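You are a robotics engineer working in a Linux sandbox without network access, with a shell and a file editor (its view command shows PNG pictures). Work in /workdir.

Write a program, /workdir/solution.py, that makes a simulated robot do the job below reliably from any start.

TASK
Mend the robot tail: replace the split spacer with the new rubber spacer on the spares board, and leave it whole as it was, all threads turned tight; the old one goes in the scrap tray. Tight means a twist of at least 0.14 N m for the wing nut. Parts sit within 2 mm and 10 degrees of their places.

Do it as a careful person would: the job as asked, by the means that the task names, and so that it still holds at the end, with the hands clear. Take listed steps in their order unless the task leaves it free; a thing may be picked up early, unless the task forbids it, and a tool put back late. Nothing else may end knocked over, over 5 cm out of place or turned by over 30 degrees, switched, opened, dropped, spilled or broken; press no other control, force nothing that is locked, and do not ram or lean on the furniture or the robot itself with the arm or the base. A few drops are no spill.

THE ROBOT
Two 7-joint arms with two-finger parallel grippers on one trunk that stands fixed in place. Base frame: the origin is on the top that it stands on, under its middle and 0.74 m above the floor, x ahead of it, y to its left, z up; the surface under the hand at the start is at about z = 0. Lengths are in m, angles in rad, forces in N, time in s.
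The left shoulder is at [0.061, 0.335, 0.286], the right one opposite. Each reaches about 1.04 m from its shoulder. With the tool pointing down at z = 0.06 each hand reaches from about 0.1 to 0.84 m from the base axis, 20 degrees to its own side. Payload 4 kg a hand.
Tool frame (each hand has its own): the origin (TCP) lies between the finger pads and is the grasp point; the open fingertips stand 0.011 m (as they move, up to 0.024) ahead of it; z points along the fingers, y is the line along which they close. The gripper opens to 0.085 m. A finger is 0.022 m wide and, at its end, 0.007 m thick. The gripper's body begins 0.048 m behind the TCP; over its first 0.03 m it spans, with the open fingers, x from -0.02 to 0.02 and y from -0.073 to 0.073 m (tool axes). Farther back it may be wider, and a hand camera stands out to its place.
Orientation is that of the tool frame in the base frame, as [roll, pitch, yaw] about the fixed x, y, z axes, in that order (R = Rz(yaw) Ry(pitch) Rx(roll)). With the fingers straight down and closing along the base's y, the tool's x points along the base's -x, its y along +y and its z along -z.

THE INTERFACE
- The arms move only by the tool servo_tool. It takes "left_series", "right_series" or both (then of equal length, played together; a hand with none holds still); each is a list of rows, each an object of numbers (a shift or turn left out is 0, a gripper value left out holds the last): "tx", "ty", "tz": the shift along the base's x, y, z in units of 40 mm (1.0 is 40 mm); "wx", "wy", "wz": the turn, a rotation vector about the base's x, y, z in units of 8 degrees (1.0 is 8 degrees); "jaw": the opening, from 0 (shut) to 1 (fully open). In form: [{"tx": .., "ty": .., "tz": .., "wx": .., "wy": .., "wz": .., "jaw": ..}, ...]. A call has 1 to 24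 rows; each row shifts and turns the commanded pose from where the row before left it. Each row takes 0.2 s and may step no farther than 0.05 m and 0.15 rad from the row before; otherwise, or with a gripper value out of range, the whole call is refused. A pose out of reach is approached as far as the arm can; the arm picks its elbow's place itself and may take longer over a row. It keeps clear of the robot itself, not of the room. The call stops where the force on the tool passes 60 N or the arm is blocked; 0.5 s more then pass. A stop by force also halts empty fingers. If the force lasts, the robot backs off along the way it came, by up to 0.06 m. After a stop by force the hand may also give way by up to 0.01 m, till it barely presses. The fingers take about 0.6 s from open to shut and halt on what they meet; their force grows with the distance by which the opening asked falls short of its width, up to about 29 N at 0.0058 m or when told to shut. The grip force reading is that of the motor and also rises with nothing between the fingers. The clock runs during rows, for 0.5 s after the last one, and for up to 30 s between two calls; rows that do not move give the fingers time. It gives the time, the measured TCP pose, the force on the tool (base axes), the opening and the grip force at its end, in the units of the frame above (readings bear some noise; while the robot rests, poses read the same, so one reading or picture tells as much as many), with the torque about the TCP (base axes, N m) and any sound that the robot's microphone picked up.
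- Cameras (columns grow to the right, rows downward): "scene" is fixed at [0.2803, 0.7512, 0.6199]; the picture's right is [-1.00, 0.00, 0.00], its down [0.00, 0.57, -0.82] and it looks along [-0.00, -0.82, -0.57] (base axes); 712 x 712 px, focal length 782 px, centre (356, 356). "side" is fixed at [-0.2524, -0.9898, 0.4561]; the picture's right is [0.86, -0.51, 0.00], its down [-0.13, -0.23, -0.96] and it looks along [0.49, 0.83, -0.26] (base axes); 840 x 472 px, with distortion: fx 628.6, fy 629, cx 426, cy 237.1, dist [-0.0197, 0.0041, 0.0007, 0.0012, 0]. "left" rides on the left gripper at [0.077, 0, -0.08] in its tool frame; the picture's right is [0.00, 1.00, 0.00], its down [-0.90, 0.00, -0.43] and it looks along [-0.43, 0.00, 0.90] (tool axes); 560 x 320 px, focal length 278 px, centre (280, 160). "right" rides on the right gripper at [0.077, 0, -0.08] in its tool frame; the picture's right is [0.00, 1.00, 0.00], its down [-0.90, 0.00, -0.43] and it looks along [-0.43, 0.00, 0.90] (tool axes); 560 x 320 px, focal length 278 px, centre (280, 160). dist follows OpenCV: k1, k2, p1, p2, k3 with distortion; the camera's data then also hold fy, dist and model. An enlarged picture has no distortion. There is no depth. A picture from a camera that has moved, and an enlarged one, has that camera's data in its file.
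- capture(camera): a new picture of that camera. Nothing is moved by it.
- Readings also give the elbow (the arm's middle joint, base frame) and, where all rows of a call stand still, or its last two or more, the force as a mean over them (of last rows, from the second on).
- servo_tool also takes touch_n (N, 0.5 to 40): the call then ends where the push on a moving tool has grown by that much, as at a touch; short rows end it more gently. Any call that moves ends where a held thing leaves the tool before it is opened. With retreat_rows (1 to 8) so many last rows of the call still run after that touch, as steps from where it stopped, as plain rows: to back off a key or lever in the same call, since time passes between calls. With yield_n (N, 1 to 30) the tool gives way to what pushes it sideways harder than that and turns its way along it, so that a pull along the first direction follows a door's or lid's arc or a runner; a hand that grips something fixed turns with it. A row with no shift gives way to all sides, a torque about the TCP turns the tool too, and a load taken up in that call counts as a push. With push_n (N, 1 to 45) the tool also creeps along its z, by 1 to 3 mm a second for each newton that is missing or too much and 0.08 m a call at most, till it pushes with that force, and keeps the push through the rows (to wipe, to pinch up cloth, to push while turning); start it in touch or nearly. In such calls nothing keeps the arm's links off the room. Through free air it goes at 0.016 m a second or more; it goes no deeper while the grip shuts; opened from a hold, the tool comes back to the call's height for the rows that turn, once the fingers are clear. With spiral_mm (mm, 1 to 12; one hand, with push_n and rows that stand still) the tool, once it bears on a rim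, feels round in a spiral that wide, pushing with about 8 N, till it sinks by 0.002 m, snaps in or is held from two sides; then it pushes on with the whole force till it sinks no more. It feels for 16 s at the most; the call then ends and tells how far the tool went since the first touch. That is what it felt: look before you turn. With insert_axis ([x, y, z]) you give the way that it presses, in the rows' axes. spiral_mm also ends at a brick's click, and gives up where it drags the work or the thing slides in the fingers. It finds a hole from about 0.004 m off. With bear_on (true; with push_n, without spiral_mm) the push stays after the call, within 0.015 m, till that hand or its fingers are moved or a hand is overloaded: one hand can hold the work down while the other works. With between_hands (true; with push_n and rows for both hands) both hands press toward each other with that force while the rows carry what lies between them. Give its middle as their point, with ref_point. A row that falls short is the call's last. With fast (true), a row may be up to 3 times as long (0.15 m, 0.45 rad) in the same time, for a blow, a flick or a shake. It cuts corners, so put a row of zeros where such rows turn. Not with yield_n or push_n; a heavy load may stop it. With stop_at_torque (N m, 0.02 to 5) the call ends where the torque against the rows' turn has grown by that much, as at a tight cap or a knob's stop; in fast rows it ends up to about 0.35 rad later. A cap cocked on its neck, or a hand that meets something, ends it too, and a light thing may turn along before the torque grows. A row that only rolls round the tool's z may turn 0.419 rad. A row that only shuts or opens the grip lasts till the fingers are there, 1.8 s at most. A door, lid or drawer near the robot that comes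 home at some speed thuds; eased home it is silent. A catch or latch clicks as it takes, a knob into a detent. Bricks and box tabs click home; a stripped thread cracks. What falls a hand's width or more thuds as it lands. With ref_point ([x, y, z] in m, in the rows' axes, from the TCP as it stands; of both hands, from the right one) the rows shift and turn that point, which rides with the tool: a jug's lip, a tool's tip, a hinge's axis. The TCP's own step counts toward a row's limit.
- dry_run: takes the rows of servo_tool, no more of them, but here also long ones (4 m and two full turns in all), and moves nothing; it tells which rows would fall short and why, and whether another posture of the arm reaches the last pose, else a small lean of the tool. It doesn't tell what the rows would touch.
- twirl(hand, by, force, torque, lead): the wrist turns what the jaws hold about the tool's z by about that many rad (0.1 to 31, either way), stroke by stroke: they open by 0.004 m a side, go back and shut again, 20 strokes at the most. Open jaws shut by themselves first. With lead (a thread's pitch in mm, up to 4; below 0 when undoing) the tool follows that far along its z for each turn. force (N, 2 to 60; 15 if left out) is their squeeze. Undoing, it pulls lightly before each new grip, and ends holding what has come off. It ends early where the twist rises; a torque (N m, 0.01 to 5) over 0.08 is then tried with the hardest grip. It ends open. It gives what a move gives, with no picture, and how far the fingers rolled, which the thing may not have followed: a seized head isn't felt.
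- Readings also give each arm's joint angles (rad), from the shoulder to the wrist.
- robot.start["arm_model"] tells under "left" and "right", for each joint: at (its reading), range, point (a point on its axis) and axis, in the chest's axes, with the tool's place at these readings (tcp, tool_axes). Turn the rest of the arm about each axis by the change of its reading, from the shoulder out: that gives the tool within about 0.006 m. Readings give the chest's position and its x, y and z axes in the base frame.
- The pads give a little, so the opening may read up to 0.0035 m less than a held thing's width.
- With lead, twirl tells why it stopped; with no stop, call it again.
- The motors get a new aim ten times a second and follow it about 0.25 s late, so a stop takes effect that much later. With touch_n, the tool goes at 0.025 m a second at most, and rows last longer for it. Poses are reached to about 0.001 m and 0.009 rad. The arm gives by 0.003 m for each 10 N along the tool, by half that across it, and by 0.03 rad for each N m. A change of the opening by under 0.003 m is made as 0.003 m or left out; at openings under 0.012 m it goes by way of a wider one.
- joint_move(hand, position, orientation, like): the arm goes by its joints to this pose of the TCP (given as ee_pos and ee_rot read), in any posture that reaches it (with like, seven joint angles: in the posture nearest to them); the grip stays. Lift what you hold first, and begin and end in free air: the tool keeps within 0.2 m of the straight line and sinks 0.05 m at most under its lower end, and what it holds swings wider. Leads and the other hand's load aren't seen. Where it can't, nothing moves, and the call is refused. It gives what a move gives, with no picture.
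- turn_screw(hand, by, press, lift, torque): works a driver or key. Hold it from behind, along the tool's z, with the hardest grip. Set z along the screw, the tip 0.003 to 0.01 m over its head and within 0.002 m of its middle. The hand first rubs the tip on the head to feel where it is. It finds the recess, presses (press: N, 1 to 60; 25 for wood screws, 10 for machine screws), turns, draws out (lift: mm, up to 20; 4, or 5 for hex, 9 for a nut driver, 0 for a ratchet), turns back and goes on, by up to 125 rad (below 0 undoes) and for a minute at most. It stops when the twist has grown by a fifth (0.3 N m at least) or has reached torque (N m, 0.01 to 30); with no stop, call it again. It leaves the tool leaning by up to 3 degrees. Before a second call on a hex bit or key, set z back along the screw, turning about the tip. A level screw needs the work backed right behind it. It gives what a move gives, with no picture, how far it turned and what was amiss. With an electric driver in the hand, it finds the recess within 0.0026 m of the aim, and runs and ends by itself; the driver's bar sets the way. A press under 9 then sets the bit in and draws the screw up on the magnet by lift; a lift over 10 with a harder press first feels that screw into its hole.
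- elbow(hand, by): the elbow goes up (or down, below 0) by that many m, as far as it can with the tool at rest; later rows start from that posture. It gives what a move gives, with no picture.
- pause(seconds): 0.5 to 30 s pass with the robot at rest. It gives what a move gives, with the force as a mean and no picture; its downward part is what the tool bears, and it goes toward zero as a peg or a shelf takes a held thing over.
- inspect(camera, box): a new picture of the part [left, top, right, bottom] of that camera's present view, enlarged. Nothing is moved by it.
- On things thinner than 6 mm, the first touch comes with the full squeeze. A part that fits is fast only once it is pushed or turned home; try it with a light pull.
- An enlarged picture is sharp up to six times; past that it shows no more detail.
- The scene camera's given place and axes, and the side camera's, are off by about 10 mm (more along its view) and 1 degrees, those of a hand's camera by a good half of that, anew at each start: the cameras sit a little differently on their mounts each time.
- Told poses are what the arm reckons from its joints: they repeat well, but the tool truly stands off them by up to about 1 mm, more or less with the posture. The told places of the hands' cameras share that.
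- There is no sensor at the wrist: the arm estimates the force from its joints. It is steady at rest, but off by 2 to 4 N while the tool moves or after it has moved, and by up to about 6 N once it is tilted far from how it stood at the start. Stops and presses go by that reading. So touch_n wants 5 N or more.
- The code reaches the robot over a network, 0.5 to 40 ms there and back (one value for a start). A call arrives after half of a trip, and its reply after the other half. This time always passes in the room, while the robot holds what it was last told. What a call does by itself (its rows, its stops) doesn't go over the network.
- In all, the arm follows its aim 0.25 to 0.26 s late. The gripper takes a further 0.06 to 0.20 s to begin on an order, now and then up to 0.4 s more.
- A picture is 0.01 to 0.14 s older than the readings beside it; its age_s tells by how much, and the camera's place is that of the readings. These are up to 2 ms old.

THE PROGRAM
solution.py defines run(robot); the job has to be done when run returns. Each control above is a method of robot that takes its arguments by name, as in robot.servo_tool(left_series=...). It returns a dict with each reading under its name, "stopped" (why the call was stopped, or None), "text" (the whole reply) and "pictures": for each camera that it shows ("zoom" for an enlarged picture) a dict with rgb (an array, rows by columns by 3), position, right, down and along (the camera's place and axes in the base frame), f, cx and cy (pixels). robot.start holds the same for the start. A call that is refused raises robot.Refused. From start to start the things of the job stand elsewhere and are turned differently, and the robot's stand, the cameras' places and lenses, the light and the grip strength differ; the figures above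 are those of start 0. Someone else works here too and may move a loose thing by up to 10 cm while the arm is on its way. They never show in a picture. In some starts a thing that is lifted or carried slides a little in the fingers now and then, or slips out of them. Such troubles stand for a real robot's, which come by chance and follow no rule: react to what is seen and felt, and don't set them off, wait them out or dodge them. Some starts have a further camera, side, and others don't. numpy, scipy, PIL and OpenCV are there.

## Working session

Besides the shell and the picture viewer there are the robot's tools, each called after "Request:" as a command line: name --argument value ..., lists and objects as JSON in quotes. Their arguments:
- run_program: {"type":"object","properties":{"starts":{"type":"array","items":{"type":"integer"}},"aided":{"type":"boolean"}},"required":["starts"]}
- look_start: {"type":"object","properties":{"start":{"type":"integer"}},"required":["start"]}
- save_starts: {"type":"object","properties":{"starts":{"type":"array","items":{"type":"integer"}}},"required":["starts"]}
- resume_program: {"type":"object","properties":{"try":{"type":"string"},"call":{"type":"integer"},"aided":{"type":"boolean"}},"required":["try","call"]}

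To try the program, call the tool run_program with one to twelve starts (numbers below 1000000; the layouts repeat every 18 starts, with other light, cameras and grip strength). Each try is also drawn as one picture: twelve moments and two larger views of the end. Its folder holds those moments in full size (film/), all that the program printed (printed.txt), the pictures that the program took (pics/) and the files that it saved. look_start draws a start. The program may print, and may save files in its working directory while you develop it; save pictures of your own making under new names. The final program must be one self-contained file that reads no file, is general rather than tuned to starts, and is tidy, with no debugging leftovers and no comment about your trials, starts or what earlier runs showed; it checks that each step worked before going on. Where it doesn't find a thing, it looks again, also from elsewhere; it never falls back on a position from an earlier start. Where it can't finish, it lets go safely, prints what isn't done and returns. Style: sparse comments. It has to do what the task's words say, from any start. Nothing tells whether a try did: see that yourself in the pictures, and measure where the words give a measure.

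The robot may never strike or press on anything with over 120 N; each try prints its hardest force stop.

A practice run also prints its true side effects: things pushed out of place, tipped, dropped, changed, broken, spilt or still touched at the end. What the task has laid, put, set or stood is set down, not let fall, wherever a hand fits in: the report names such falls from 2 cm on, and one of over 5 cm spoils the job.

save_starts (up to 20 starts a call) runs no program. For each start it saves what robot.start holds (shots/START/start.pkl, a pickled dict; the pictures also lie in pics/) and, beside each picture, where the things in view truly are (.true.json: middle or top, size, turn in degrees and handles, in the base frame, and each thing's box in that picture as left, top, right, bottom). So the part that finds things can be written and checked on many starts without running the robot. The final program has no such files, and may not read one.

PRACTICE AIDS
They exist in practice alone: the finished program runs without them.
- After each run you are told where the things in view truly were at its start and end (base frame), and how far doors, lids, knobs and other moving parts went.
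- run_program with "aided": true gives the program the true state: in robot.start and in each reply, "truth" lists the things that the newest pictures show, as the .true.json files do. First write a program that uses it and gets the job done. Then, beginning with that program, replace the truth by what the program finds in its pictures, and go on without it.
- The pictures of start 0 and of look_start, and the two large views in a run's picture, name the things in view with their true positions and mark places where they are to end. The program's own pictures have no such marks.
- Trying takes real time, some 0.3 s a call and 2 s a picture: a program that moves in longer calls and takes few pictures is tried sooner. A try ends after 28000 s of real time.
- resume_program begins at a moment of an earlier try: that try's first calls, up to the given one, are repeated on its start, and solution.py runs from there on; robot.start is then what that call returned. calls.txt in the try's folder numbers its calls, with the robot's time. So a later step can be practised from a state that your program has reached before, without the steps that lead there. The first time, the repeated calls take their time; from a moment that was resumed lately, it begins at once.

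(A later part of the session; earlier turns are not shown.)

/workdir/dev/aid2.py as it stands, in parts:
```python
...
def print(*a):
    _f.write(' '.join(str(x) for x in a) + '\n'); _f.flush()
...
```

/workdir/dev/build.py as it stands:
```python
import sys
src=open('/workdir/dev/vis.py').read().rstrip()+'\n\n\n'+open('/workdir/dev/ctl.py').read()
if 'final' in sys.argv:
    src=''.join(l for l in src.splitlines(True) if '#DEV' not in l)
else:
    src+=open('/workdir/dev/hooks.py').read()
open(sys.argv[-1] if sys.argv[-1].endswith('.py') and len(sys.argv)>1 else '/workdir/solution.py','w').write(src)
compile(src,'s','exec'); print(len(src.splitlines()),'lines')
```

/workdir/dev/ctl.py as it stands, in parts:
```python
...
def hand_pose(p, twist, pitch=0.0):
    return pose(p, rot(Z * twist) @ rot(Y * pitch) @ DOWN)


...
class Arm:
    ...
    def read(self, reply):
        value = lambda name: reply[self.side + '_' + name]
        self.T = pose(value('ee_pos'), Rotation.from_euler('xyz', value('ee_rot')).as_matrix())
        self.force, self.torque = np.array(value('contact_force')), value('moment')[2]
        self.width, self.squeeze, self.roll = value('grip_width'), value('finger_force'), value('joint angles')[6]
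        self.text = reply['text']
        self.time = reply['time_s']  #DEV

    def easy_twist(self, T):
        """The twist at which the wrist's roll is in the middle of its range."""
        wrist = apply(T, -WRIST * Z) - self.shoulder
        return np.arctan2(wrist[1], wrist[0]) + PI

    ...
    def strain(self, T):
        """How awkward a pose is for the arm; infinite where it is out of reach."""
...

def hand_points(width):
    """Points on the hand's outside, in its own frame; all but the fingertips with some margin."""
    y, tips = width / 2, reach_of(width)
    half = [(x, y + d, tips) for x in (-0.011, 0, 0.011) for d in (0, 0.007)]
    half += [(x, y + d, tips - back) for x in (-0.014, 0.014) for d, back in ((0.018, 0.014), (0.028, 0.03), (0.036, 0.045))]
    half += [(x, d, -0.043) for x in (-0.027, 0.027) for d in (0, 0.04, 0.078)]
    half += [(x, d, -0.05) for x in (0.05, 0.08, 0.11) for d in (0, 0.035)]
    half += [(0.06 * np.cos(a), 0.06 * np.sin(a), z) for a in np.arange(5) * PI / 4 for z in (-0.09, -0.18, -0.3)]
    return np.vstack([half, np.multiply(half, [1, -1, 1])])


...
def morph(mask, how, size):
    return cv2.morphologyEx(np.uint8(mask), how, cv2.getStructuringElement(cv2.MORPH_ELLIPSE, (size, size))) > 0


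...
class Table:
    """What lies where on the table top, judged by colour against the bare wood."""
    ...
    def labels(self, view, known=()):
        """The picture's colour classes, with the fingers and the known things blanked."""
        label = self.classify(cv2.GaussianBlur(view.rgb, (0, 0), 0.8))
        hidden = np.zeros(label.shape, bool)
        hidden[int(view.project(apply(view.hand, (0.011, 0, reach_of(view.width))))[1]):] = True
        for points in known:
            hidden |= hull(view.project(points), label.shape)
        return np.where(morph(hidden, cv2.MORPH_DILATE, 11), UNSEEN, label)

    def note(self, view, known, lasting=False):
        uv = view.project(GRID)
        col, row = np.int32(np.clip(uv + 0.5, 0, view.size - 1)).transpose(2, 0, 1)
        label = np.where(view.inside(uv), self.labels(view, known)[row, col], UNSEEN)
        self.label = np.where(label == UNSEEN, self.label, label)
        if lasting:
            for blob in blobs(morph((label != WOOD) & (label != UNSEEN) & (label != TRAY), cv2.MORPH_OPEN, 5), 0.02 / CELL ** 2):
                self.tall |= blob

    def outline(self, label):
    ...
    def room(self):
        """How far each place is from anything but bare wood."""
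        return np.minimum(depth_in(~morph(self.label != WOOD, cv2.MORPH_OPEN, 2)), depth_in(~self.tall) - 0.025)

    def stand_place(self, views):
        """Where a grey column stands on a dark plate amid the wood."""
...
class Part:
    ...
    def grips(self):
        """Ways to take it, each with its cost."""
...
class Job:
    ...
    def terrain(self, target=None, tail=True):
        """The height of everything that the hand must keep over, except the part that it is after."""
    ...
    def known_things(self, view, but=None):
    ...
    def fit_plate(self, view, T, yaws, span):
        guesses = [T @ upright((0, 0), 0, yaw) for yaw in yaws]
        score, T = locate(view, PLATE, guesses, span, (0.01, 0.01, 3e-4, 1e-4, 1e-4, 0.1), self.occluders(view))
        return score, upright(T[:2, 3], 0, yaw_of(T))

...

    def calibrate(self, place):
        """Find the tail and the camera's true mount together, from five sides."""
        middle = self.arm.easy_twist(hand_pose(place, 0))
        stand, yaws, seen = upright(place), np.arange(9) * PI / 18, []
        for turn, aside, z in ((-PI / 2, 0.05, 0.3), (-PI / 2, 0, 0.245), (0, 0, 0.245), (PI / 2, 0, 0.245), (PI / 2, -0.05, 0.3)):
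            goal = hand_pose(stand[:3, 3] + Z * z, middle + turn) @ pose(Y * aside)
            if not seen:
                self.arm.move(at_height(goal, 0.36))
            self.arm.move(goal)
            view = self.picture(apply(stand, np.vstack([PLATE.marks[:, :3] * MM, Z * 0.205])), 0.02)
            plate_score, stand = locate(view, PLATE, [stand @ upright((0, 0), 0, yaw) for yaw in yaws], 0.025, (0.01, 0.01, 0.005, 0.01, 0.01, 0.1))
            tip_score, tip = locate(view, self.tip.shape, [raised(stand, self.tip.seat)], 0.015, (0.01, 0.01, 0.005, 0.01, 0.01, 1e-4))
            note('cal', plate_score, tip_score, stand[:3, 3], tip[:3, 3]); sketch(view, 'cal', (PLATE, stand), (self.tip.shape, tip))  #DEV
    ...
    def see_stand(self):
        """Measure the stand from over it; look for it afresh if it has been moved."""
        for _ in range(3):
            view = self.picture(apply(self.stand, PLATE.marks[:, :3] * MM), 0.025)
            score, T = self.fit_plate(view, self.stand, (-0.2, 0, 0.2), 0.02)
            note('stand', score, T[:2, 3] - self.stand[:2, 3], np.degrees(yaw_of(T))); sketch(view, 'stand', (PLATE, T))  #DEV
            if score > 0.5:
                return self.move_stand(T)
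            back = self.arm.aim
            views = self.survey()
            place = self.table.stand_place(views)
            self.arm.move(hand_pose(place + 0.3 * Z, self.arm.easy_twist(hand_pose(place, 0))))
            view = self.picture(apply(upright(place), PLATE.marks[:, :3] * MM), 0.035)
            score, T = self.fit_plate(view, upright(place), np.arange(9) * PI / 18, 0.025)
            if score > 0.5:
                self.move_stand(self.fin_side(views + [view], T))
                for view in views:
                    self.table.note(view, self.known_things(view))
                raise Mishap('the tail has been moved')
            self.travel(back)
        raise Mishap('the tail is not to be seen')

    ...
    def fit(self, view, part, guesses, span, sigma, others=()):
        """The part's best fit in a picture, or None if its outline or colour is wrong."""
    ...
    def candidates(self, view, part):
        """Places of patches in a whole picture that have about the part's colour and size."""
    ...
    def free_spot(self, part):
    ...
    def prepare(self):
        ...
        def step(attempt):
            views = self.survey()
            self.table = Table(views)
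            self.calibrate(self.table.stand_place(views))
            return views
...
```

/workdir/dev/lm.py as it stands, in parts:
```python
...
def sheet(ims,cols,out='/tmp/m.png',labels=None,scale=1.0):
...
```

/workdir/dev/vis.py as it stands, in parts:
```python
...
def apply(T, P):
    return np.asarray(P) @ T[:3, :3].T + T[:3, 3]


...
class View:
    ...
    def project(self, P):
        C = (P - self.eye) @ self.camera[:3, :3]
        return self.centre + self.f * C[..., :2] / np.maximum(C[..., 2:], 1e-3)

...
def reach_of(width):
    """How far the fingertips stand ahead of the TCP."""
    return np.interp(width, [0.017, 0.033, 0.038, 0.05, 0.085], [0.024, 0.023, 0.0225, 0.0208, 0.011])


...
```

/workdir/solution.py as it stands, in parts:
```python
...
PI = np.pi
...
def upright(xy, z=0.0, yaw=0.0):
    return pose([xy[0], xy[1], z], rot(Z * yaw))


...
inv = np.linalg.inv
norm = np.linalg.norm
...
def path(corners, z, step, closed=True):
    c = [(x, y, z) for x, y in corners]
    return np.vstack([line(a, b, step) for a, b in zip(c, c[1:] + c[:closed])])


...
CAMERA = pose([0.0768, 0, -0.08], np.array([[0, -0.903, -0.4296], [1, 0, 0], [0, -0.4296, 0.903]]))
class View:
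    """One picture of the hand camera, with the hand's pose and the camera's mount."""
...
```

```bash
cd /workdir; cat dev/t6.py; cat dev/lm.py; ls runs/010_start4 | head -30
```

```text
import os,pickle,sys,time
os.chdir('/tmp'); sys.path.insert(0,'/workdir'); sys.path.insert(0,'/workdir/dev')
from solution import *
import solution as S
from lm import sheet
ims=[]
for r in (2,4,11,8,9):
    log=pickle.load(open('/workdir/runs/010_start%d/log.pkl'%r,'rb'))
    class R: start=pickle.load(open('/workdir/shots/%d/start.pkl'%r,'rb'))
    j=Job(R)
    V=[View(l['pic'],l['p'],CAMERA,l['w']) for l in log[:2]]
    t=time.time(); j.table=Table(V); p=j.table.stand_place(V); 
    st=[t for t in R.start.get('truth',[])+log[0]['truth']+log[1]['truth'] if t['name']=='tail stand'][0]
    j.stand=upright(p,0,np.radians(st['yaw']))
    for v in V: j.table.note(v,j.known_things(v),True)
    print(r,p,st['centre'],[np.round(j.candidates(v,j.new),3).tolist() for v in V],time.time()-t)
    pal = np.array([(190, 160, 120), (100, 160, 120), (200, 30, 30), (170, 170, 180), (250, 120, 0), (120, 0, 160), (0, 0, 0)], np.uint8)
    ims+=[pal[j.table.label], np.uint8(np.sqrt(j.terrain() / 0.28) * 255),np.uint8(np.clip(j.table.room()/0.055,0,1)**2*255)]
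sheet(ims,3,scale=1.3)
import sys,pickle,numpy as np,cv2
def sheet(ims,cols,out='/tmp/m.png',labels=None,scale=1.0):
    ims=[cv2.resize(i,None,fx=scale,fy=scale,interpolation=cv2.INTER_AREA) if scale!=1 else i.copy() for i in ims]
    h=max(i.shape[0] for i in ims); w=max(i.shape[1] for i in ims)
    n=(len(ims)+cols-1)//cols
    S=np.zeros((n*h,cols*w,3),np.uint8)
    for k,i in enumerate(ims):
        i=np.ascontiguousarray(i)
        if i.ndim==2: i=np.dstack([i]*3)
        if labels: cv2.putText(i,labels[k],(3,14),0,0.45,(255,255,0),1)
        S[k//cols*h:k//cols*h+i.shape[0],k%cols*w:k%cols*w+i.shape[1]]=i
    cv2.imwrite(out,S[...,::-1])
if __name__=='__main__':
    log=pickle.load(open(sys.argv[1]+'/log.pkl','rb'))
    idx=[int(x) for x in sys.argv[4:]]
    sheet([log[i]['pic']['rgb'] for i in idx],int(sys.argv[2]),labels=['%d %s'%(i,log[i]['tag']) for i in idx],scale=float(sys.argv[3]))
calls.txt
film
film.png
log.pkl
out.txt
pics
printed.txt
solution.py
```

```bash
cd /workdir; python3 - <<'EOF'
s=open('dev/ctl.py').read()
s=s.replace("""        hidden[int(view.project(apply(view.hand, (0.011, 0, reach_of(view.width))))[1]):] = True
        for points in known:
""","""        for points in [apply(view.hand, finger_points(view.width) * (1, side, 1)) for side in (-1, 1)] + list(known):
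""")
s=s.replace("""def hand_points(width):
    \"\"\"Points on the hand's outside, in its own frame; all but the fingertips with some margin.\"\"\"
    y, tips = width / 2, reach_of(width)
    half = [(x, y + d, tips) for x in (-0.011, 0, 0.011) for d in (0, 0.007)]
    half += [(x, y + d, tips - back) for x in (-0.014, 0.014) for d, back in ((0.018, 0.014), (0.028, 0.03), (0.036, 0.045))]
    half += [(x, d, -0.043)""","""def finger_points(width):
    y, tips = width / 2, reach_of(width)
    ends = [(x, y + d, tips) for x in (-0.011, 0, 0.011) for d in (0, 0.007)]
    flank = ((0.018, 0.014), (0.028, 0.03), (0.036, 0.045), (0, 0.045))
    return np.array(ends + [(x, y + d, tips - back) for x in (-0.014, 0.014) for d, back in flank])


def hand_points(width):
    \"\"\"Points on the hand's outside, in its own frame; all but the fingertips with some margin.\"\"\"
    half = list(finger_points(width))
    half += [(x, d, -0.043)""")
open('dev/ctl.py','w').write(s)
EOF
python3 dev/build.py; python3 dev/t6.py; cp /tmp/m.png /tmp/m1.png; python3 dev/lm.py runs/010_start4 2 1 0 1
```

```text
1344 lines
2 [ 0.176 -0.024  0.   ] [0.174, -0.026, 0.088] [[[0.224, 0.228, 0.01]], [[0.226, 0.237, 0.01]]] 0.37279295921325684
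4 [ 0.208 -0.096  0.   ] [0.205, -0.075, 0.088] [[[0.216, 0.136, 0.01]], [[0.217, 0.138, 0.01]]] 0.33364248275756836
11 [0.296 0.112 0.   ] [0.292, 0.117, 0.088] [[[0.351, 0.322, 0.01]], [[0.35, 0.325, 0.01]]] 0.3294858932495117
8 [ 0.208 -0.128  0.   ] [0.213, -0.139, 0.088] [[[0.36, 0.281, 0.01]], [[0.361, 0.288, 0.01]]] 0.34742236137390137
9 [ 0.408 -0.008  0.   ] [0.402, -0.01, 0.088] [[[0.364, 0.24, 0.01]], [[0.363, 0.237, 0.01]]] 0.3347504138946533
```

View /tmp/m1.png

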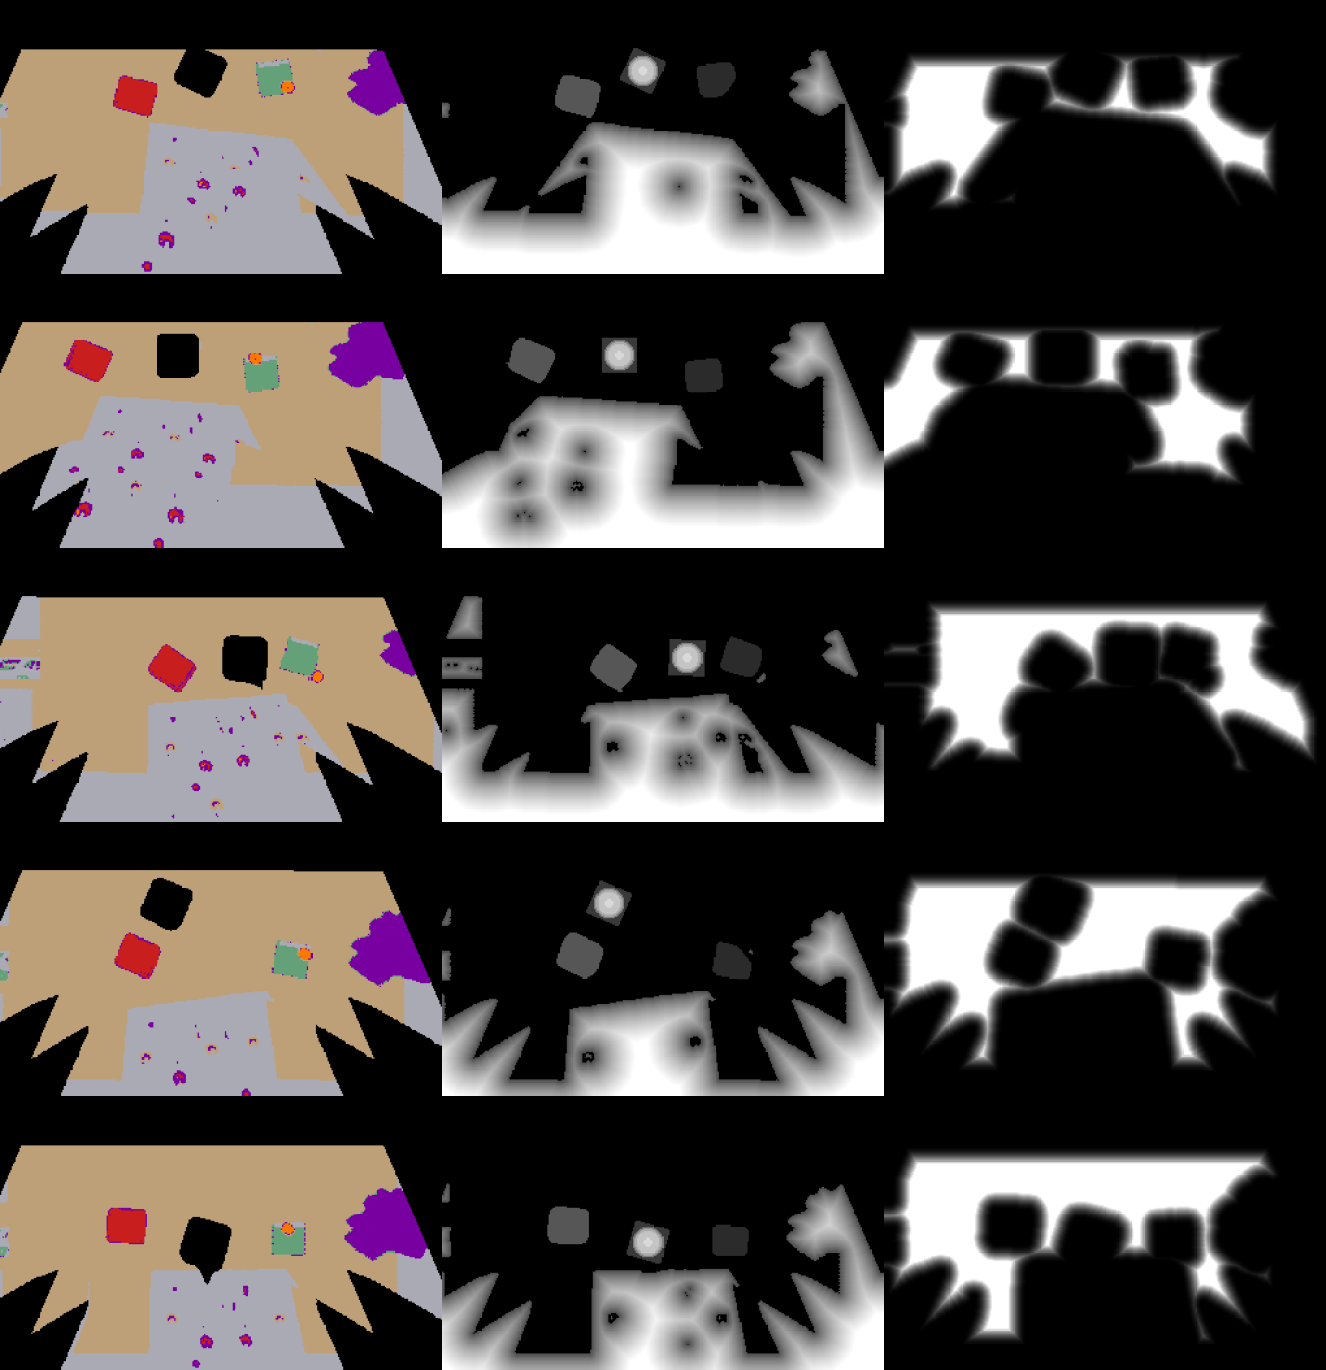

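View /tmp/m.png

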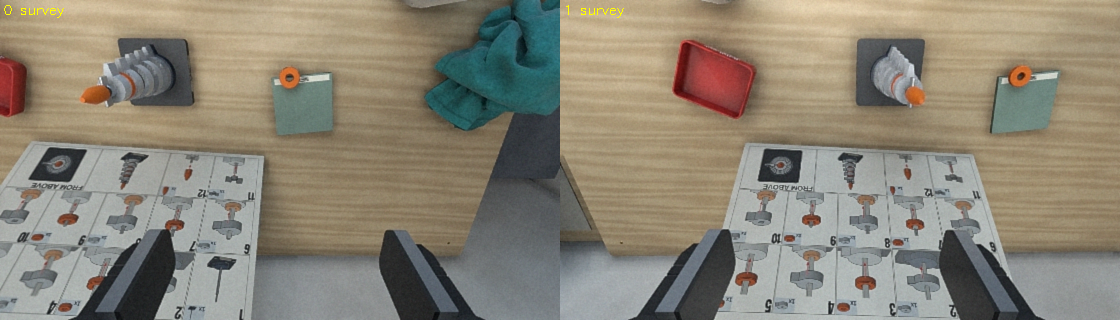

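```bash
cd /workdir; ls shots/2/pics; python3 dev/mont.py 2 1400 shots/2/pics/000_scene.png shots/1/pics/000_scene.png; ls /tmp/*.png | head; cat dev/mont.py
```

```text
000_left.json
000_left.png
000_left.true.json
000_right.json
000_right.png
000_right.true.json
000_scene.json
000_scene.png
000_scene.true.json
000_side.json
000_side.png
000_side.true.json
/tmp/all_left.png
/tmp/all_right.png
/tmp/all_scene.png
/tmp/m.png
/tmp/m1.png
/tmp/m2.png
import sys
from PIL import Image, ImageDraw
def mont(files, out, cols=3, maxw=620):
    ims=[Image.open(f).convert('RGB') for f in files]
    ims=[i.resize((maxw,int(i.height*maxw/i.width))) if i.width>maxw else i for i in ims]
    w=max(i.width for i in ims)
    rows=[ims[i:i+cols] for i in range(0,len(ims),cols)]
    H=sum(max(i.height for i in r) for r in rows)
    im=Image.new('RGB',(w*min(cols,len(ims)),H)); y=0;k=0
    d=ImageDraw.Draw(im)
    for r in rows:
        for j,i in enumerate(r):
            im.paste(i,(j*w,y)); d.text((j*w+2,y+2),files[k].split('/')[-1] if len(set(f.rsplit('/',1)[0] for f in files))==1 else files[k][-36:],fill=(255,255,0)); k+=1
        y+=max(i.height for i in r)
    im.save(out)
if __name__=='__main__':
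    mont(sys.argv[3:],'/tmp/m.png',int(sys.argv[1]),int(sys.argv[2]))
```

View /tmp/m.png

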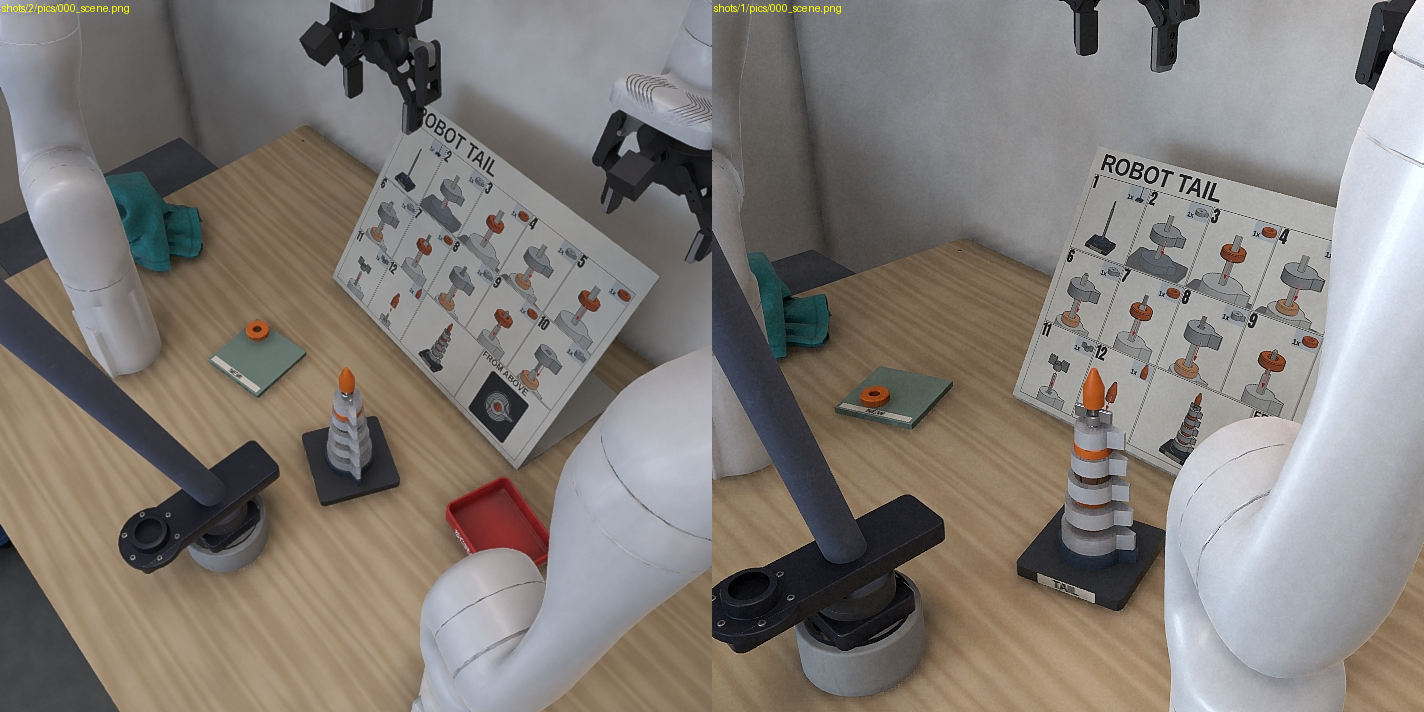

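```bash
cd /workdir; python3 - <<'EOF'
s=open('dev/ctl.py').read()
s=s.replace("                self.tall |= blob\n","                self.tall |= morph(blob, cv2.MORPH_CLOSE, 13)\n")
s=s.replace("""    def calibrate(self, place):
        \"\"\"Find the tail and the camera's true mount together, from five sides.\"\"\"
        middle = self.arm.easy_twist(hand_pose(place, 0))
        stand, yaws, seen = upright(place), np.arange(9) * PI / 18, []
""","""    def rough_stand(self, views):
        place = upright(self.table.stand_place(views))
        return max((self.fit_plate(view, place, np.arange(9) * PI / 18, 0.035) for view in views), key=lambda fit: fit[0])[1]

    def calibrate(self, stand):
        \"\"\"Find the tail and the camera's true mount together, from five sides.\"\"\"
        middle = self.arm.easy_twist(hand_pose(stand[:3, 3], 0))
        yaws, seen = np.arange(9) * PI / 18, []
""")
s=s.replace("self.calibrate(self.table.stand_place(views))","self.calibrate(self.rough_stand(views))")
s=s.replace("            place = self.table.stand_place(views)\n","            place = self.rough_stand(views)[:3, 3]\n")
open('dev/ctl.py','w').write(s)
EOF
cat > dev/t7.py <<'EOF'
import os,pickle,sys,time,glob
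os.chdir('/tmp'); sys.path.insert(0,'/workdir'); sys.path.insert(0,'/workdir/dev')
from solution import *
import solution as S
from lm import sheet
ims=[]
for d in sorted(glob.glob('/workdir/runs/010_*')):
    r=int(d.split('start')[1])
    log=pickle.load(open(d+'/log.pkl','rb'))
    class R:
        start=pickle.load(open('/workdir/shots/%d/start.pkl'%r,'rb'))
        @staticmethod
        def dry_run(**k): return {'text':'ok'}
    j=Job(R)
    V=[View(l['pic'],l['p'],CAMERA,l['w']) for l in log[:2]]
    t=time.time(); j.table=Table(V); j.stand=j.rough_stand(V)
    st=[t for t in log[0]['truth']+log[1]['truth'] if t['name']=='tail stand'][0]
    for v in V: j.table.note(v,j.known_things(v),True)
    print(r,np.round(j.stand[:2,3],3),st['centre'])
    j.new.pose=upright(j.candidates(V[0],j.new)[0],0.008)
    j.arm.aim=hand_pose(j.stand[:3,3]+0.25*Z,j.arm.easy_twist(hand_pose(j.stand[:3,3],0)))
    for p in j.stack:
        j.held=p; j.in_hand=inv(p.grips()[1][1])
        try:
            T=j.free_spot(p); p.pose=T; print('  ',p.name,np.round(T[:2,3],3),round(norm(T[:2,3]-j.stand[:2,3]),3),round(j.arm.strain(T@inv(j.in_hand)),2))
        except Mishap as e: print('  ',p.name,e)
        j.held=None
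    pal = np.array([(190, 160, 120), (100, 160, 120), (200, 30, 30), (170, 170, 180), (250, 120, 0), (120, 0, 160), (0, 0, 0)], np.uint8)
    ims+=[pal[j.table.label], np.uint8(np.sqrt(j.terrain() / 0.28) * 255),np.uint8(np.clip(j.table.room()/0.055,0,1)**2*255)]
sheet(ims,3,scale=1.0)
EOF
python3 dev/build.py; python3 dev/t7.py
```

```text
1348 lines
11 [0.29  0.122] [0.292, 0.117, 0.088]
   tip no clear pose is in reach
   wing nut [0.212 0.012] 0.135 0.0
   top segment [ 0.276 -0.016] 0.139 0.0
   top spacer no clear pose is in reach
   second segment [0.356 0.004] 0.135 0.0
2 [ 0.181 -0.025] [0.174, -0.026, 0.088]
   tip no clear pose is in reach
   wing nut [0.26  0.084] 0.135 0.0
   top segment [ 0.164 -0.16 ] 0.136 0.0
   top spacer no clear pose is in reach
   second segment [ 0.276 -0.124] 0.137 0.0
4 [ 0.211 -0.079] [0.205, -0.075, 0.088]
   tip no clear pose is in reach
   wing nut [ 0.236 -0.212] 0.135 0.0
   top segment [0.268 0.044] 0.136 0.0
   top spacer no clear pose is in reach
   second segment [0.164 0.048] 0.135 0.0
8 [ 0.209 -0.134] [0.213, -0.139, 0.088]
   tip no clear pose is in reach
   wing nut [ 0.288 -0.024] 0.135 0.0
   top segment [0.208 0.004] 0.138 0.0
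   top spacer no clear pose is in reach
   second segment [ 0.344 -0.088] 0.143 0.0
9 [ 0.408 -0.01 ] [0.402, -0.01, 0.088]
   tip no clear pose is in reach
   wing nut [ 0.336 -0.124] 0.135 0.0
   top segment [ 0.276 -0.04 ] 0.135 0.0
   top spacer no clear pose is in reach
   second segment [0.408 0.128] 0.138 0.0
```

View /tmp/m.png

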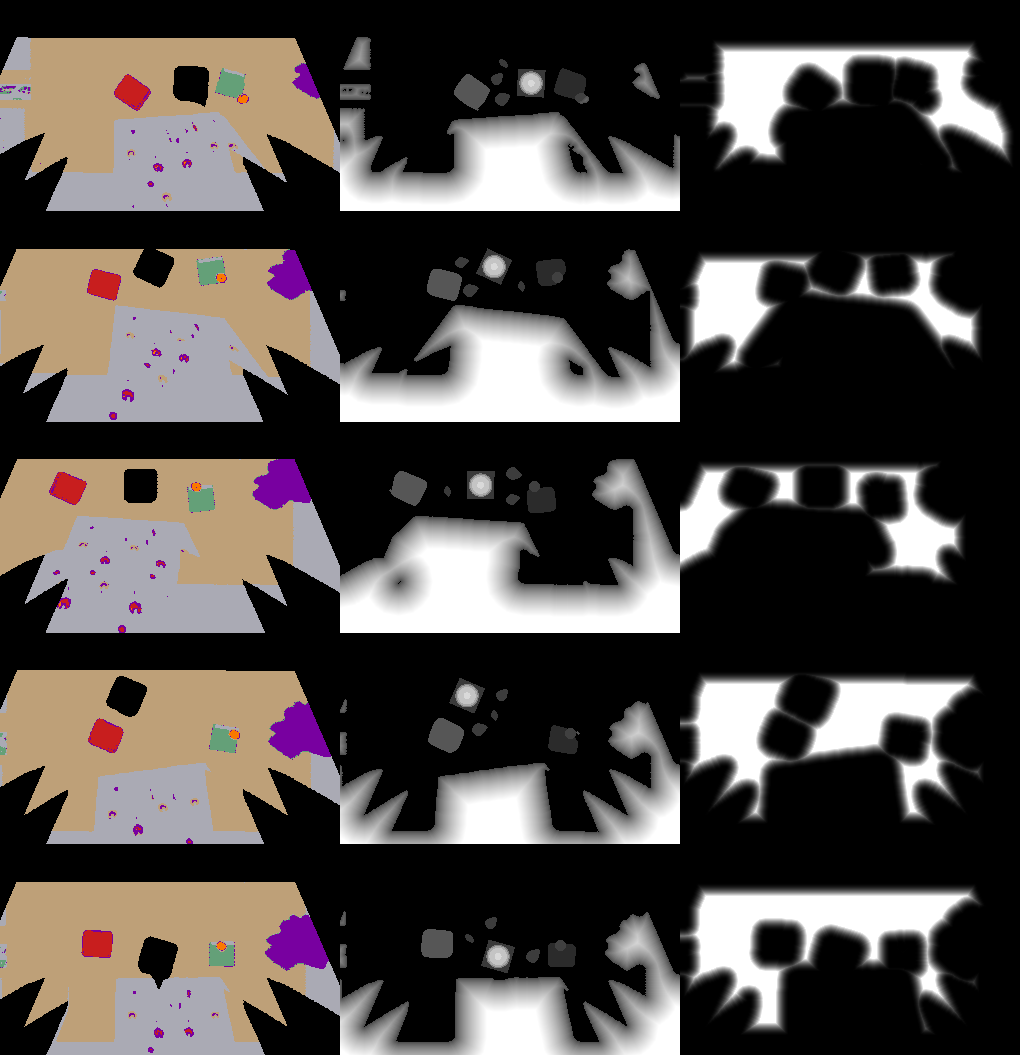

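```bash
cd /workdir; sed -i 's/j.held=p; j.in_hand=inv(p.grips()\[1\]\[1\])/p.on_tail=True; j.held=p; j.in_hand=inv(p.grips()[1][1]); p.on_tail=False/' dev/t7.py; python3 dev/t7.py
```

```text
11 [0.29  0.122] [0.292, 0.117, 0.088]
   tip [0.212 0.012] 0.135 0.0
   wing nut [ 0.276 -0.016] 0.139 0.0
   top segment [0.356 0.004] 0.135 0.0
   top spacer [0.164 0.068] 0.138 0.14
   second segment [ 0.216 -0.064] 0.201 0.0
2 [ 0.181 -0.025] [0.174, -0.026, 0.088]
   tip [0.26  0.084] 0.135 0.0
   wing nut [ 0.164 -0.16 ] 0.136 0.0
   top segment [ 0.276 -0.124] 0.137 0.0
   top spacer [0.3  0.14] 0.204 0.0
   second segment [ 0.156 -0.228] 0.204 0.0
4 [ 0.211 -0.079] [0.205, -0.075, 0.088]
   tip [ 0.236 -0.212] 0.135 0.0
   wing nut [0.268 0.044] 0.136 0.0
   top segment [0.164 0.048] 0.135 0.0
   top spacer [ 0.16  -0.208] 0.138 0.0
   second segment [ 0.156 -0.276] 0.204 0.0
8 [ 0.209 -0.134] [0.213, -0.139, 0.088]
   tip [ 0.288 -0.024] 0.135 0.0
   wing nut [0.208 0.004] 0.138 0.0
   top segment [ 0.344 -0.088] 0.143 0.0
   top spacer [ 0.164 -0.264] 0.138 0.0
   second segment [ 0.248 -0.264] 0.136 0.0
9 [ 0.408 -0.01 ] [0.402, -0.01, 0.088]
   tip [ 0.336 -0.124] 0.135 0.0
   wing nut [ 0.276 -0.04 ] 0.135 0.0
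   top segment [0.408 0.128] 0.138 0.0
   top spacer [0.292 0.06 ] 0.135 0.0
   second segment [ 0.42  -0.144] 0.135 0.0
```

Request:
run_program --starts '[0,1,2,4,9,11]' --aided true

```text
start 0: the program ran to its end; ended at 572 s after 382 calls; force stops 0; side effects: none; picture: runs/012_start0/film.png
truly, at the start (base frame, m): tail stand middle [0.342, -0.006, 0.088], turned -72.0 degrees; tail segment middle [0.345, -0.012, 0.036], turned -72.0 degrees; rubber spacer middle [0.342, -0.006, 0.049], turned -72.0 degrees; tail segment middle [0.345, -0.012, 0.062], turned -72.0 degrees; rubber spacer middle [0.342, -0.006, 0.075], turned -72.0 degrees; tail segment middle [0.345, -0.012, 0.088], turned -72.0 degrees; rubber spacer middle [0.309, 0.318, 0.011], turned 131.0 degrees; tail segment middle [0.345, -0.012, 0.113], turned -72.0 degrees; rubber spacer middle [0.342, -0.006, 0.126], turned -72.0 degrees; tail segment middle [0.345, -0.012, 0.139], turned -72.0 degrees; wing nut middle [0.342, -0.006, 0.157], turned -72.0 degrees; tail tip middle [0.342, -0.006, 0.184], turned -72.0 degrees; split spacer middle [0.342, -0.006, 0.101], turned -72.0 degrees; scrap tray top [0.34, -0.218, 0.004], turned -103.0 degrees; scrap tray middle [0.34, -0.218, 0.015], turned -103.0 degrees; tail leaflet middle [0.545, 0.079, 0.133], turned -86.0 degrees
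truly, at the end (base frame, m): tail stand middle [0.342, -0.006, 0.088], turned -71.0 degrees; tail segment middle [0.344, -0.012, 0.036], turned -72.0 degrees; rubber spacer middle [0.342, -0.006, 0.049], turned -72.0 degrees; tail segment middle [0.344, -0.012, 0.062], turned -72.0 degrees; rubber spacer middle [0.342, -0.006, 0.075], turned -72.0 degrees; tail segment middle [0.344, -0.012, 0.088], turned -72.0 degrees; rubber spacer middle [0.309, 0.321, 0.011], turned 130.0 degrees; tail segment middle [0.298, 0.128, 0.008], turned -30.0 degrees; rubber spacer middle [0.236, 0.08, 0.005], turned -90.0 degrees; tail segment middle [0.372, 0.122, 0.008], turned -59.0 degrees; wing nut middle [0.232, -0.084, 0.008], turned 32.0 degrees; tail tip middle [0.209, 0.007, 0.017], turned -74.0 degrees; split spacer middle [0.34, -0.218, 0.009], turned 152.0 degrees; scrap tray top [0.34, -0.219, 0.004], turned -103.0 degrees; spares board middle [0.36, 0.279, 0.004], turned -95.0 degrees; teal t-shirt middle [0.289, 0.579, 0.032], its own corners (two of the hem, then the upper outer ends) [[0.204, 0.565, 0.002], [0.281, 0.583, 0.001], [0.337, 0.481, 0.001], [0.232, 0.653, 0.001]], the middle of its top edge [0.379, 0.552, 0.002], 20% lying open

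start 1: the program ran to its end; ended at 619 s after 414 calls; force stops 0; side effects: none; picture: runs/012_start1/film.png
truly, at the start (base frame, m): tail stand middle [0.211, -0.051, 0.088], turned -71.0 degrees; tail segment middle [0.213, -0.057, 0.036], turned -71.0 degrees; rubber spacer middle [0.211, -0.051, 0.049], turned -71.0 degrees; tail segment middle [0.213, -0.057, 0.062], turned -71.0 degrees; rubber spacer middle [0.211, -0.051, 0.075], turned -71.0 degrees; tail segment middle [0.213, -0.057, 0.088], turned -71.0 degrees; rubber spacer middle [0.213, 0.305, 0.013], turned -55.0 degrees; tail segment middle [0.213, -0.057, 0.113], turned -71.0 degrees; rubber spacer middle [0.211, -0.051, 0.126], turned -71.0 degrees; tail segment middle [0.213, -0.058, 0.139], turned -71.0 degrees; wing nut middle [0.211, -0.051, 0.157], turned -71.0 degrees; tail tip middle [0.211, -0.051, 0.184], turned -71.0 degrees; split spacer middle [0.211, -0.051, 0.101], turned -71.0 degrees; scrap tray top [0.234, -0.218, 0.004], turned -70.0 degrees; tail leaflet middle [0.451, 0.009, 0.133], turned -85.0 degrees; scrap tray middle [0.234, -0.218, 0.015], turned -70.0 degrees
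truly, at the end (base frame, m): tail stand middle [0.211, -0.051, 0.088], turned -71.0 degrees; tail segment middle [0.213, -0.058, 0.036], turned -71.0 degrees; rubber spacer middle [0.211, -0.051, 0.049], turned -71.0 degrees; tail segment middle [0.213, -0.058, 0.062], turned -71.0 degrees; rubber spacer middle [0.211, -0.052, 0.075], turned -71.0 degrees; tail segment middle [0.213, -0.058, 0.088], turned -71.0 degrees; rubber spacer middle [0.213, 0.305, 0.013], turned -56.0 degrees; tail segment middle [0.03, -0.11, 0.008], turned -75.0 degrees; rubber spacer middle [0.076, -0.044, 0.005], turned -75.0 degrees; tail segment middle [0.289, 0.053, 0.008], turned -75.0 degrees; wing nut middle [0.108, 0.035, 0.008], turned 1.0 degrees; tail tip middle [0.229, 0.083, 0.017], turned -60.0 degrees; split spacer middle [0.234, -0.219, 0.009], turned 21.0 degrees; scrap tray top [0.234, -0.218, 0.004], turned -70.0 degrees; spares board middle [0.237, 0.303, 0.004], turned -64.0 degrees; teal t-shirt middle [0.189, 0.58, 0.032], its own corners (two of the hem, then the upper outer ends) [[0.103, 0.565, 0.002], [0.181, 0.583, 0.001], [0.237, 0.481, 0.001], [0.132, 0.653, 0.001]], the middle of its top edge [0.278, 0.552, 0.002], 20% lying open

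start 2: the program ran to its end; ended at 493 s after 311 calls; force stops 0; side effects: tail split is still touched; picture: runs/012_start2/film.png
truly, at the start (base frame, m): tail stand middle [0.174, -0.026, 0.088], turned -115.0 degrees; tail segment middle [0.171, -0.032, 0.036], turned -115.0 degrees; rubber spacer middle [0.174, -0.026, 0.049], turned -115.0 degrees; tail segment middle [0.171, -0.032, 0.062], turned -115.0 degrees; rubber spacer middle [0.174, -0.026, 0.075], turned -115.0 degrees; tail segment middle [0.171, -0.032, 0.088], turned -115.0 degrees; rubber spacer middle [0.214, 0.223, 0.013], turned 104.0 degrees; tail segment middle [0.171, -0.032, 0.113], turned -115.0 degrees; rubber spacer middle [0.174, -0.026, 0.126], turned -115.0 degrees; tail segment middle [0.172, -0.032, 0.139], turned -115.0 degrees; wing nut middle [0.174, -0.026, 0.157], turned -115.0 degrees; tail tip middle [0.174, -0.026, 0.184], turned -115.0 degrees; split spacer middle [0.174, -0.026, 0.101], turned -115.0 degrees; scrap tray top [0.239, -0.222, 0.004], turned -104.0 degrees; tail leaflet middle [0.442, 0.02, 0.133], turned -96.0 degrees; scrap tray middle [0.239, -0.222, 0.015], turned -104.0 degrees
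truly, at the end (base frame, m): tail stand middle [0.174, -0.026, 0.088], turned -114.0 degrees; tail segment middle [0.172, -0.031, 0.036], turned -115.0 degrees; rubber spacer middle [0.175, -0.025, 0.049], turned -115.0 degrees; tail segment middle [0.172, -0.031, 0.062], turned -115.0 degrees; rubber spacer middle [0.175, -0.025, 0.075], turned -114.0 degrees; tail segment middle [0.172, -0.031, 0.088], turned -114.0 degrees; rubber spacer middle [0.214, 0.223, 0.013], turned 104.0 degrees; tail segment middle [-0.016, -0.106, 0.008], turned -120.0 degrees; rubber spacer middle [0.092, -0.168, 0.005], turned -119.0 degrees; tail segment middle [0.061, -0.11, 0.008], turned -120.0 degrees; wing nut middle [0.16, -0.16, 0.008], turned -14.0 degrees; tail tip middle [0.268, 0.072, 0.017], turned -116.0 degrees; split spacer middle [0.241, -0.222, 0.229], turned -59.0 degrees; scrap tray top [0.239, -0.222, 0.004], turned -104.0 degrees; scrap tray middle [0.239, -0.222, 0.015], turned -104.0 degrees; tail leaflet middle [0.442, 0.02, 0.133], turned -96.0 degrees

start 4: the program ran to its end; ended at 417 s after 269 calls; force stops 0; side effects: tail split is still touched; picture: runs/012_start4/film.png
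truly, at the start (base frame, m): tail stand middle [0.205, -0.075, 0.088], turned 180.0 degrees; tail segment middle [0.198, -0.075, 0.036], turned 180.0 degrees; rubber spacer middle [0.205, -0.075, 0.049], turned 180.0 degrees; tail segment middle [0.198, -0.075, 0.062], turned 180.0 degrees; rubber spacer middle [0.205, -0.075, 0.075], turned 180.0 degrees; tail segment middle [0.198, -0.075, 0.088], turned 180.0 degrees; rubber spacer middle [0.208, 0.138, 0.013], turned 30.0 degrees; tail segment middle [0.198, -0.075, 0.113], turned 180.0 degrees; rubber spacer middle [0.205, -0.075, 0.126], turned 180.0 degrees; tail segment middle [0.198, -0.075, 0.139], turned 180.0 degrees; wing nut middle [0.205, -0.075, 0.157], turned 180.0 degrees; tail tip middle [0.205, -0.075, 0.184], turned 180.0 degrees; split spacer middle [0.205, -0.075, 0.101], turned 180.0 degrees; scrap tray top [0.214, -0.354, 0.004], turned -114.0 degrees; tail leaflet middle [0.434, -0.121, 0.133], turned -93.0 degrees; scrap tray middle [0.214, -0.354, 0.015], turned -114.0 degrees
truly, at the end (base frame, m): tail stand middle [0.205, -0.075, 0.088], turned -180.0 degrees; tail segment middle [0.198, -0.075, 0.036], turned -180.0 degrees; rubber spacer middle [0.204, -0.075, 0.049], turned -180.0 degrees; tail segment middle [0.198, -0.075, 0.062], turned -180.0 degrees; rubber spacer middle [0.204, -0.075, 0.075], turned -180.0 degrees; tail segment middle [0.198, -0.075, 0.088], turned 180.0 degrees; rubber spacer middle [0.208, 0.138, 0.013], turned 30.0 degrees; tail segment middle [0.134, 0.046, 0.008], turned 165.0 degrees; rubber spacer middle [0.072, -0.105, 0.005], turned 180.0 degrees; tail segment middle [0.118, -0.183, 0.008], turned 165.0 degrees; wing nut middle [0.261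, 0.048, 0.008], turned -89.0 degrees; tail tip middle [0.243, -0.205, 0.017], turned 180.0 degrees; split spacer middle [0.204, -0.075, 0.228], turned 180.0 degrees; scrap tray top [0.214, -0.354, 0.004], turned -114.0 degrees; tail leaflet middle [0.434, -0.121, 0.133], turned -93.0 degrees; spares board middle [0.255, 0.163, 0.004], turned -84.0 degrees

start 9: the program ran to its end; ended at 588 s after 392 calls; force stops 0; side effects: none; picture: runs/012_start9/film.png
truly, at the start (base frame, m): tail stand middle [0.402, -0.01, 0.088], turned -106.0 degrees; tail segment middle [0.4, -0.017, 0.036], turned -106.0 degrees; rubber spacer middle [0.402, -0.01, 0.049], turned -106.0 degrees; tail segment middle [0.4, -0.017, 0.062], turned -106.0 degrees; rubber spacer middle [0.402, -0.01, 0.075], turned -106.0 degrees; tail segment middle [0.4, -0.017, 0.088], turned -106.0 degrees; rubber spacer middle [0.357, 0.238, 0.013], turned -18.0 degrees; tail segment middle [0.4, -0.017, 0.113], turned -106.0 degrees; rubber spacer middle [0.402, -0.01, 0.126], turned -106.0 degrees; tail segment middle [0.401, -0.017, 0.139], turned -106.0 degrees; wing nut middle [0.402, -0.01, 0.157], turned -106.0 degrees; tail tip middle [0.402, -0.01, 0.184], turned -106.0 degrees; split spacer middle [0.402, -0.01, 0.101], turned -106.0 degrees; scrap tray top [0.343, -0.249, 0.004], turned -94.0 degrees; tail leaflet middle [0.584, 0.033, 0.133], turned -89.0 degrees; scrap tray middle [0.343, -0.249, 0.015], turned -94.0 degrees
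truly, at the end (base frame, m): tail stand middle [0.404, -0.01, 0.088], turned -104.0 degrees; tail segment middle [0.402, -0.016, 0.036], turned -104.0 degrees; rubber spacer middle [0.404, -0.009, 0.049], turned -104.0 degrees; tail segment middle [0.402, -0.016, 0.062], turned -104.0 degrees; rubber spacer middle [0.404, -0.009, 0.075], turned -104.0 degrees; tail segment middle [0.402, -0.016, 0.088], turned -104.0 degrees; rubber spacer middle [0.357, 0.239, 0.013], turned -17.0 degrees; tail segment middle [0.294, 0.065, 0.008], turned -104.0 degrees; rubber spacer middle [0.381, 0.123, 0.005], turned -88.0 degrees; tail segment middle [0.41, -0.151, 0.008], turned -105.0 degrees; wing nut middle [0.332, -0.124, 0.008], turned 2.0 degrees; tail tip middle [0.269, -0.029, 0.017], turned -105.0 degrees; split spacer middle [0.343, -0.248, 0.009], turned 118.0 degrees; scrap tray top [0.343, -0.249, 0.004], turned -94.0 degrees; spares board middle [0.392, 0.247, 0.004], turned -91.0 degrees; tail leaflet middle [0.584, 0.033, 0.133], turned -89.0 degrees

start 11: the program ran to its end; ended at 141 s after 88 calls; force stops 0; side effects: tail tip is still touched; picture: runs/012_start11/film.png
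truly, at the start (base frame, m): tail stand middle [0.292, 0.117, 0.088], turned -93.0 degrees; tail segment middle [0.291, 0.111, 0.036], turned -93.0 degrees; rubber spacer middle [0.292, 0.117, 0.049], turned -93.0 degrees; tail segment middle [0.291, 0.111, 0.062], turned -93.0 degrees; rubber spacer middle [0.292, 0.117, 0.075], turned -93.0 degrees; tail segment middle [0.291, 0.111, 0.088], turned -93.0 degrees; rubber spacer middle [0.349, 0.316, 0.011], turned 60.0 degrees; tail segment middle [0.291, 0.111, 0.113], turned -93.0 degrees; rubber spacer middle [0.292, 0.117, 0.126], turned -93.0 degrees; tail segment middle [0.291, 0.111, 0.139], turned -93.0 degrees; wing nut middle [0.292, 0.117, 0.157], turned -93.0 degrees; tail tip middle [0.292, 0.117, 0.184], turned -93.0 degrees; split spacer middle [0.292, 0.117, 0.101], turned -93.0 degrees; scrap tray top [0.319, -0.117, 0.004], turned -125.0 degrees; tail leaflet middle [0.515, 0.029, 0.133], turned -86.0 degrees; scrap tray middle [0.319, -0.117, 0.015], turned -125.0 degrees
truly, at the end (base frame, m): tail stand middle [0.292, 0.117, 0.088], turned -93.0 degrees; tail segment middle [0.291, 0.111, 0.036], turned -93.0 degrees; rubber spacer middle [0.292, 0.117, 0.049], turned -93.0 degrees; tail segment middle [0.291, 0.111, 0.062], turned -93.0 degrees; rubber spacer middle [0.292, 0.117, 0.075], turned -93.0 degrees; tail segment middle [0.291, 0.111, 0.088], turned -93.0 degrees; rubber spacer middle [0.349, 0.316, 0.011], turned 60.0 degrees; tail segment middle [0.291, 0.111, 0.113], turned -93.0 degrees; rubber spacer middle [0.292, 0.117, 0.126], turned -93.0 degrees; tail segment middle [0.291, 0.111, 0.139], turned -93.0 degrees; wing nut middle [0.292, 0.117, 0.157], turned -93.0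 degrees; tail tip middle [0.177, 0.047, 0.282], turned -81.0 degrees; split spacer middle [0.292, 0.117, 0.101], turned -93.0 degrees; scrap tray top [0.319, -0.117, 0.004], turned -125.0 degrees; scrap tray middle [0.319, -0.117, 0.015], turned -125.0 degrees; spares board middle [0.291, 0.273, 0.004], turned -104.0 degrees
```

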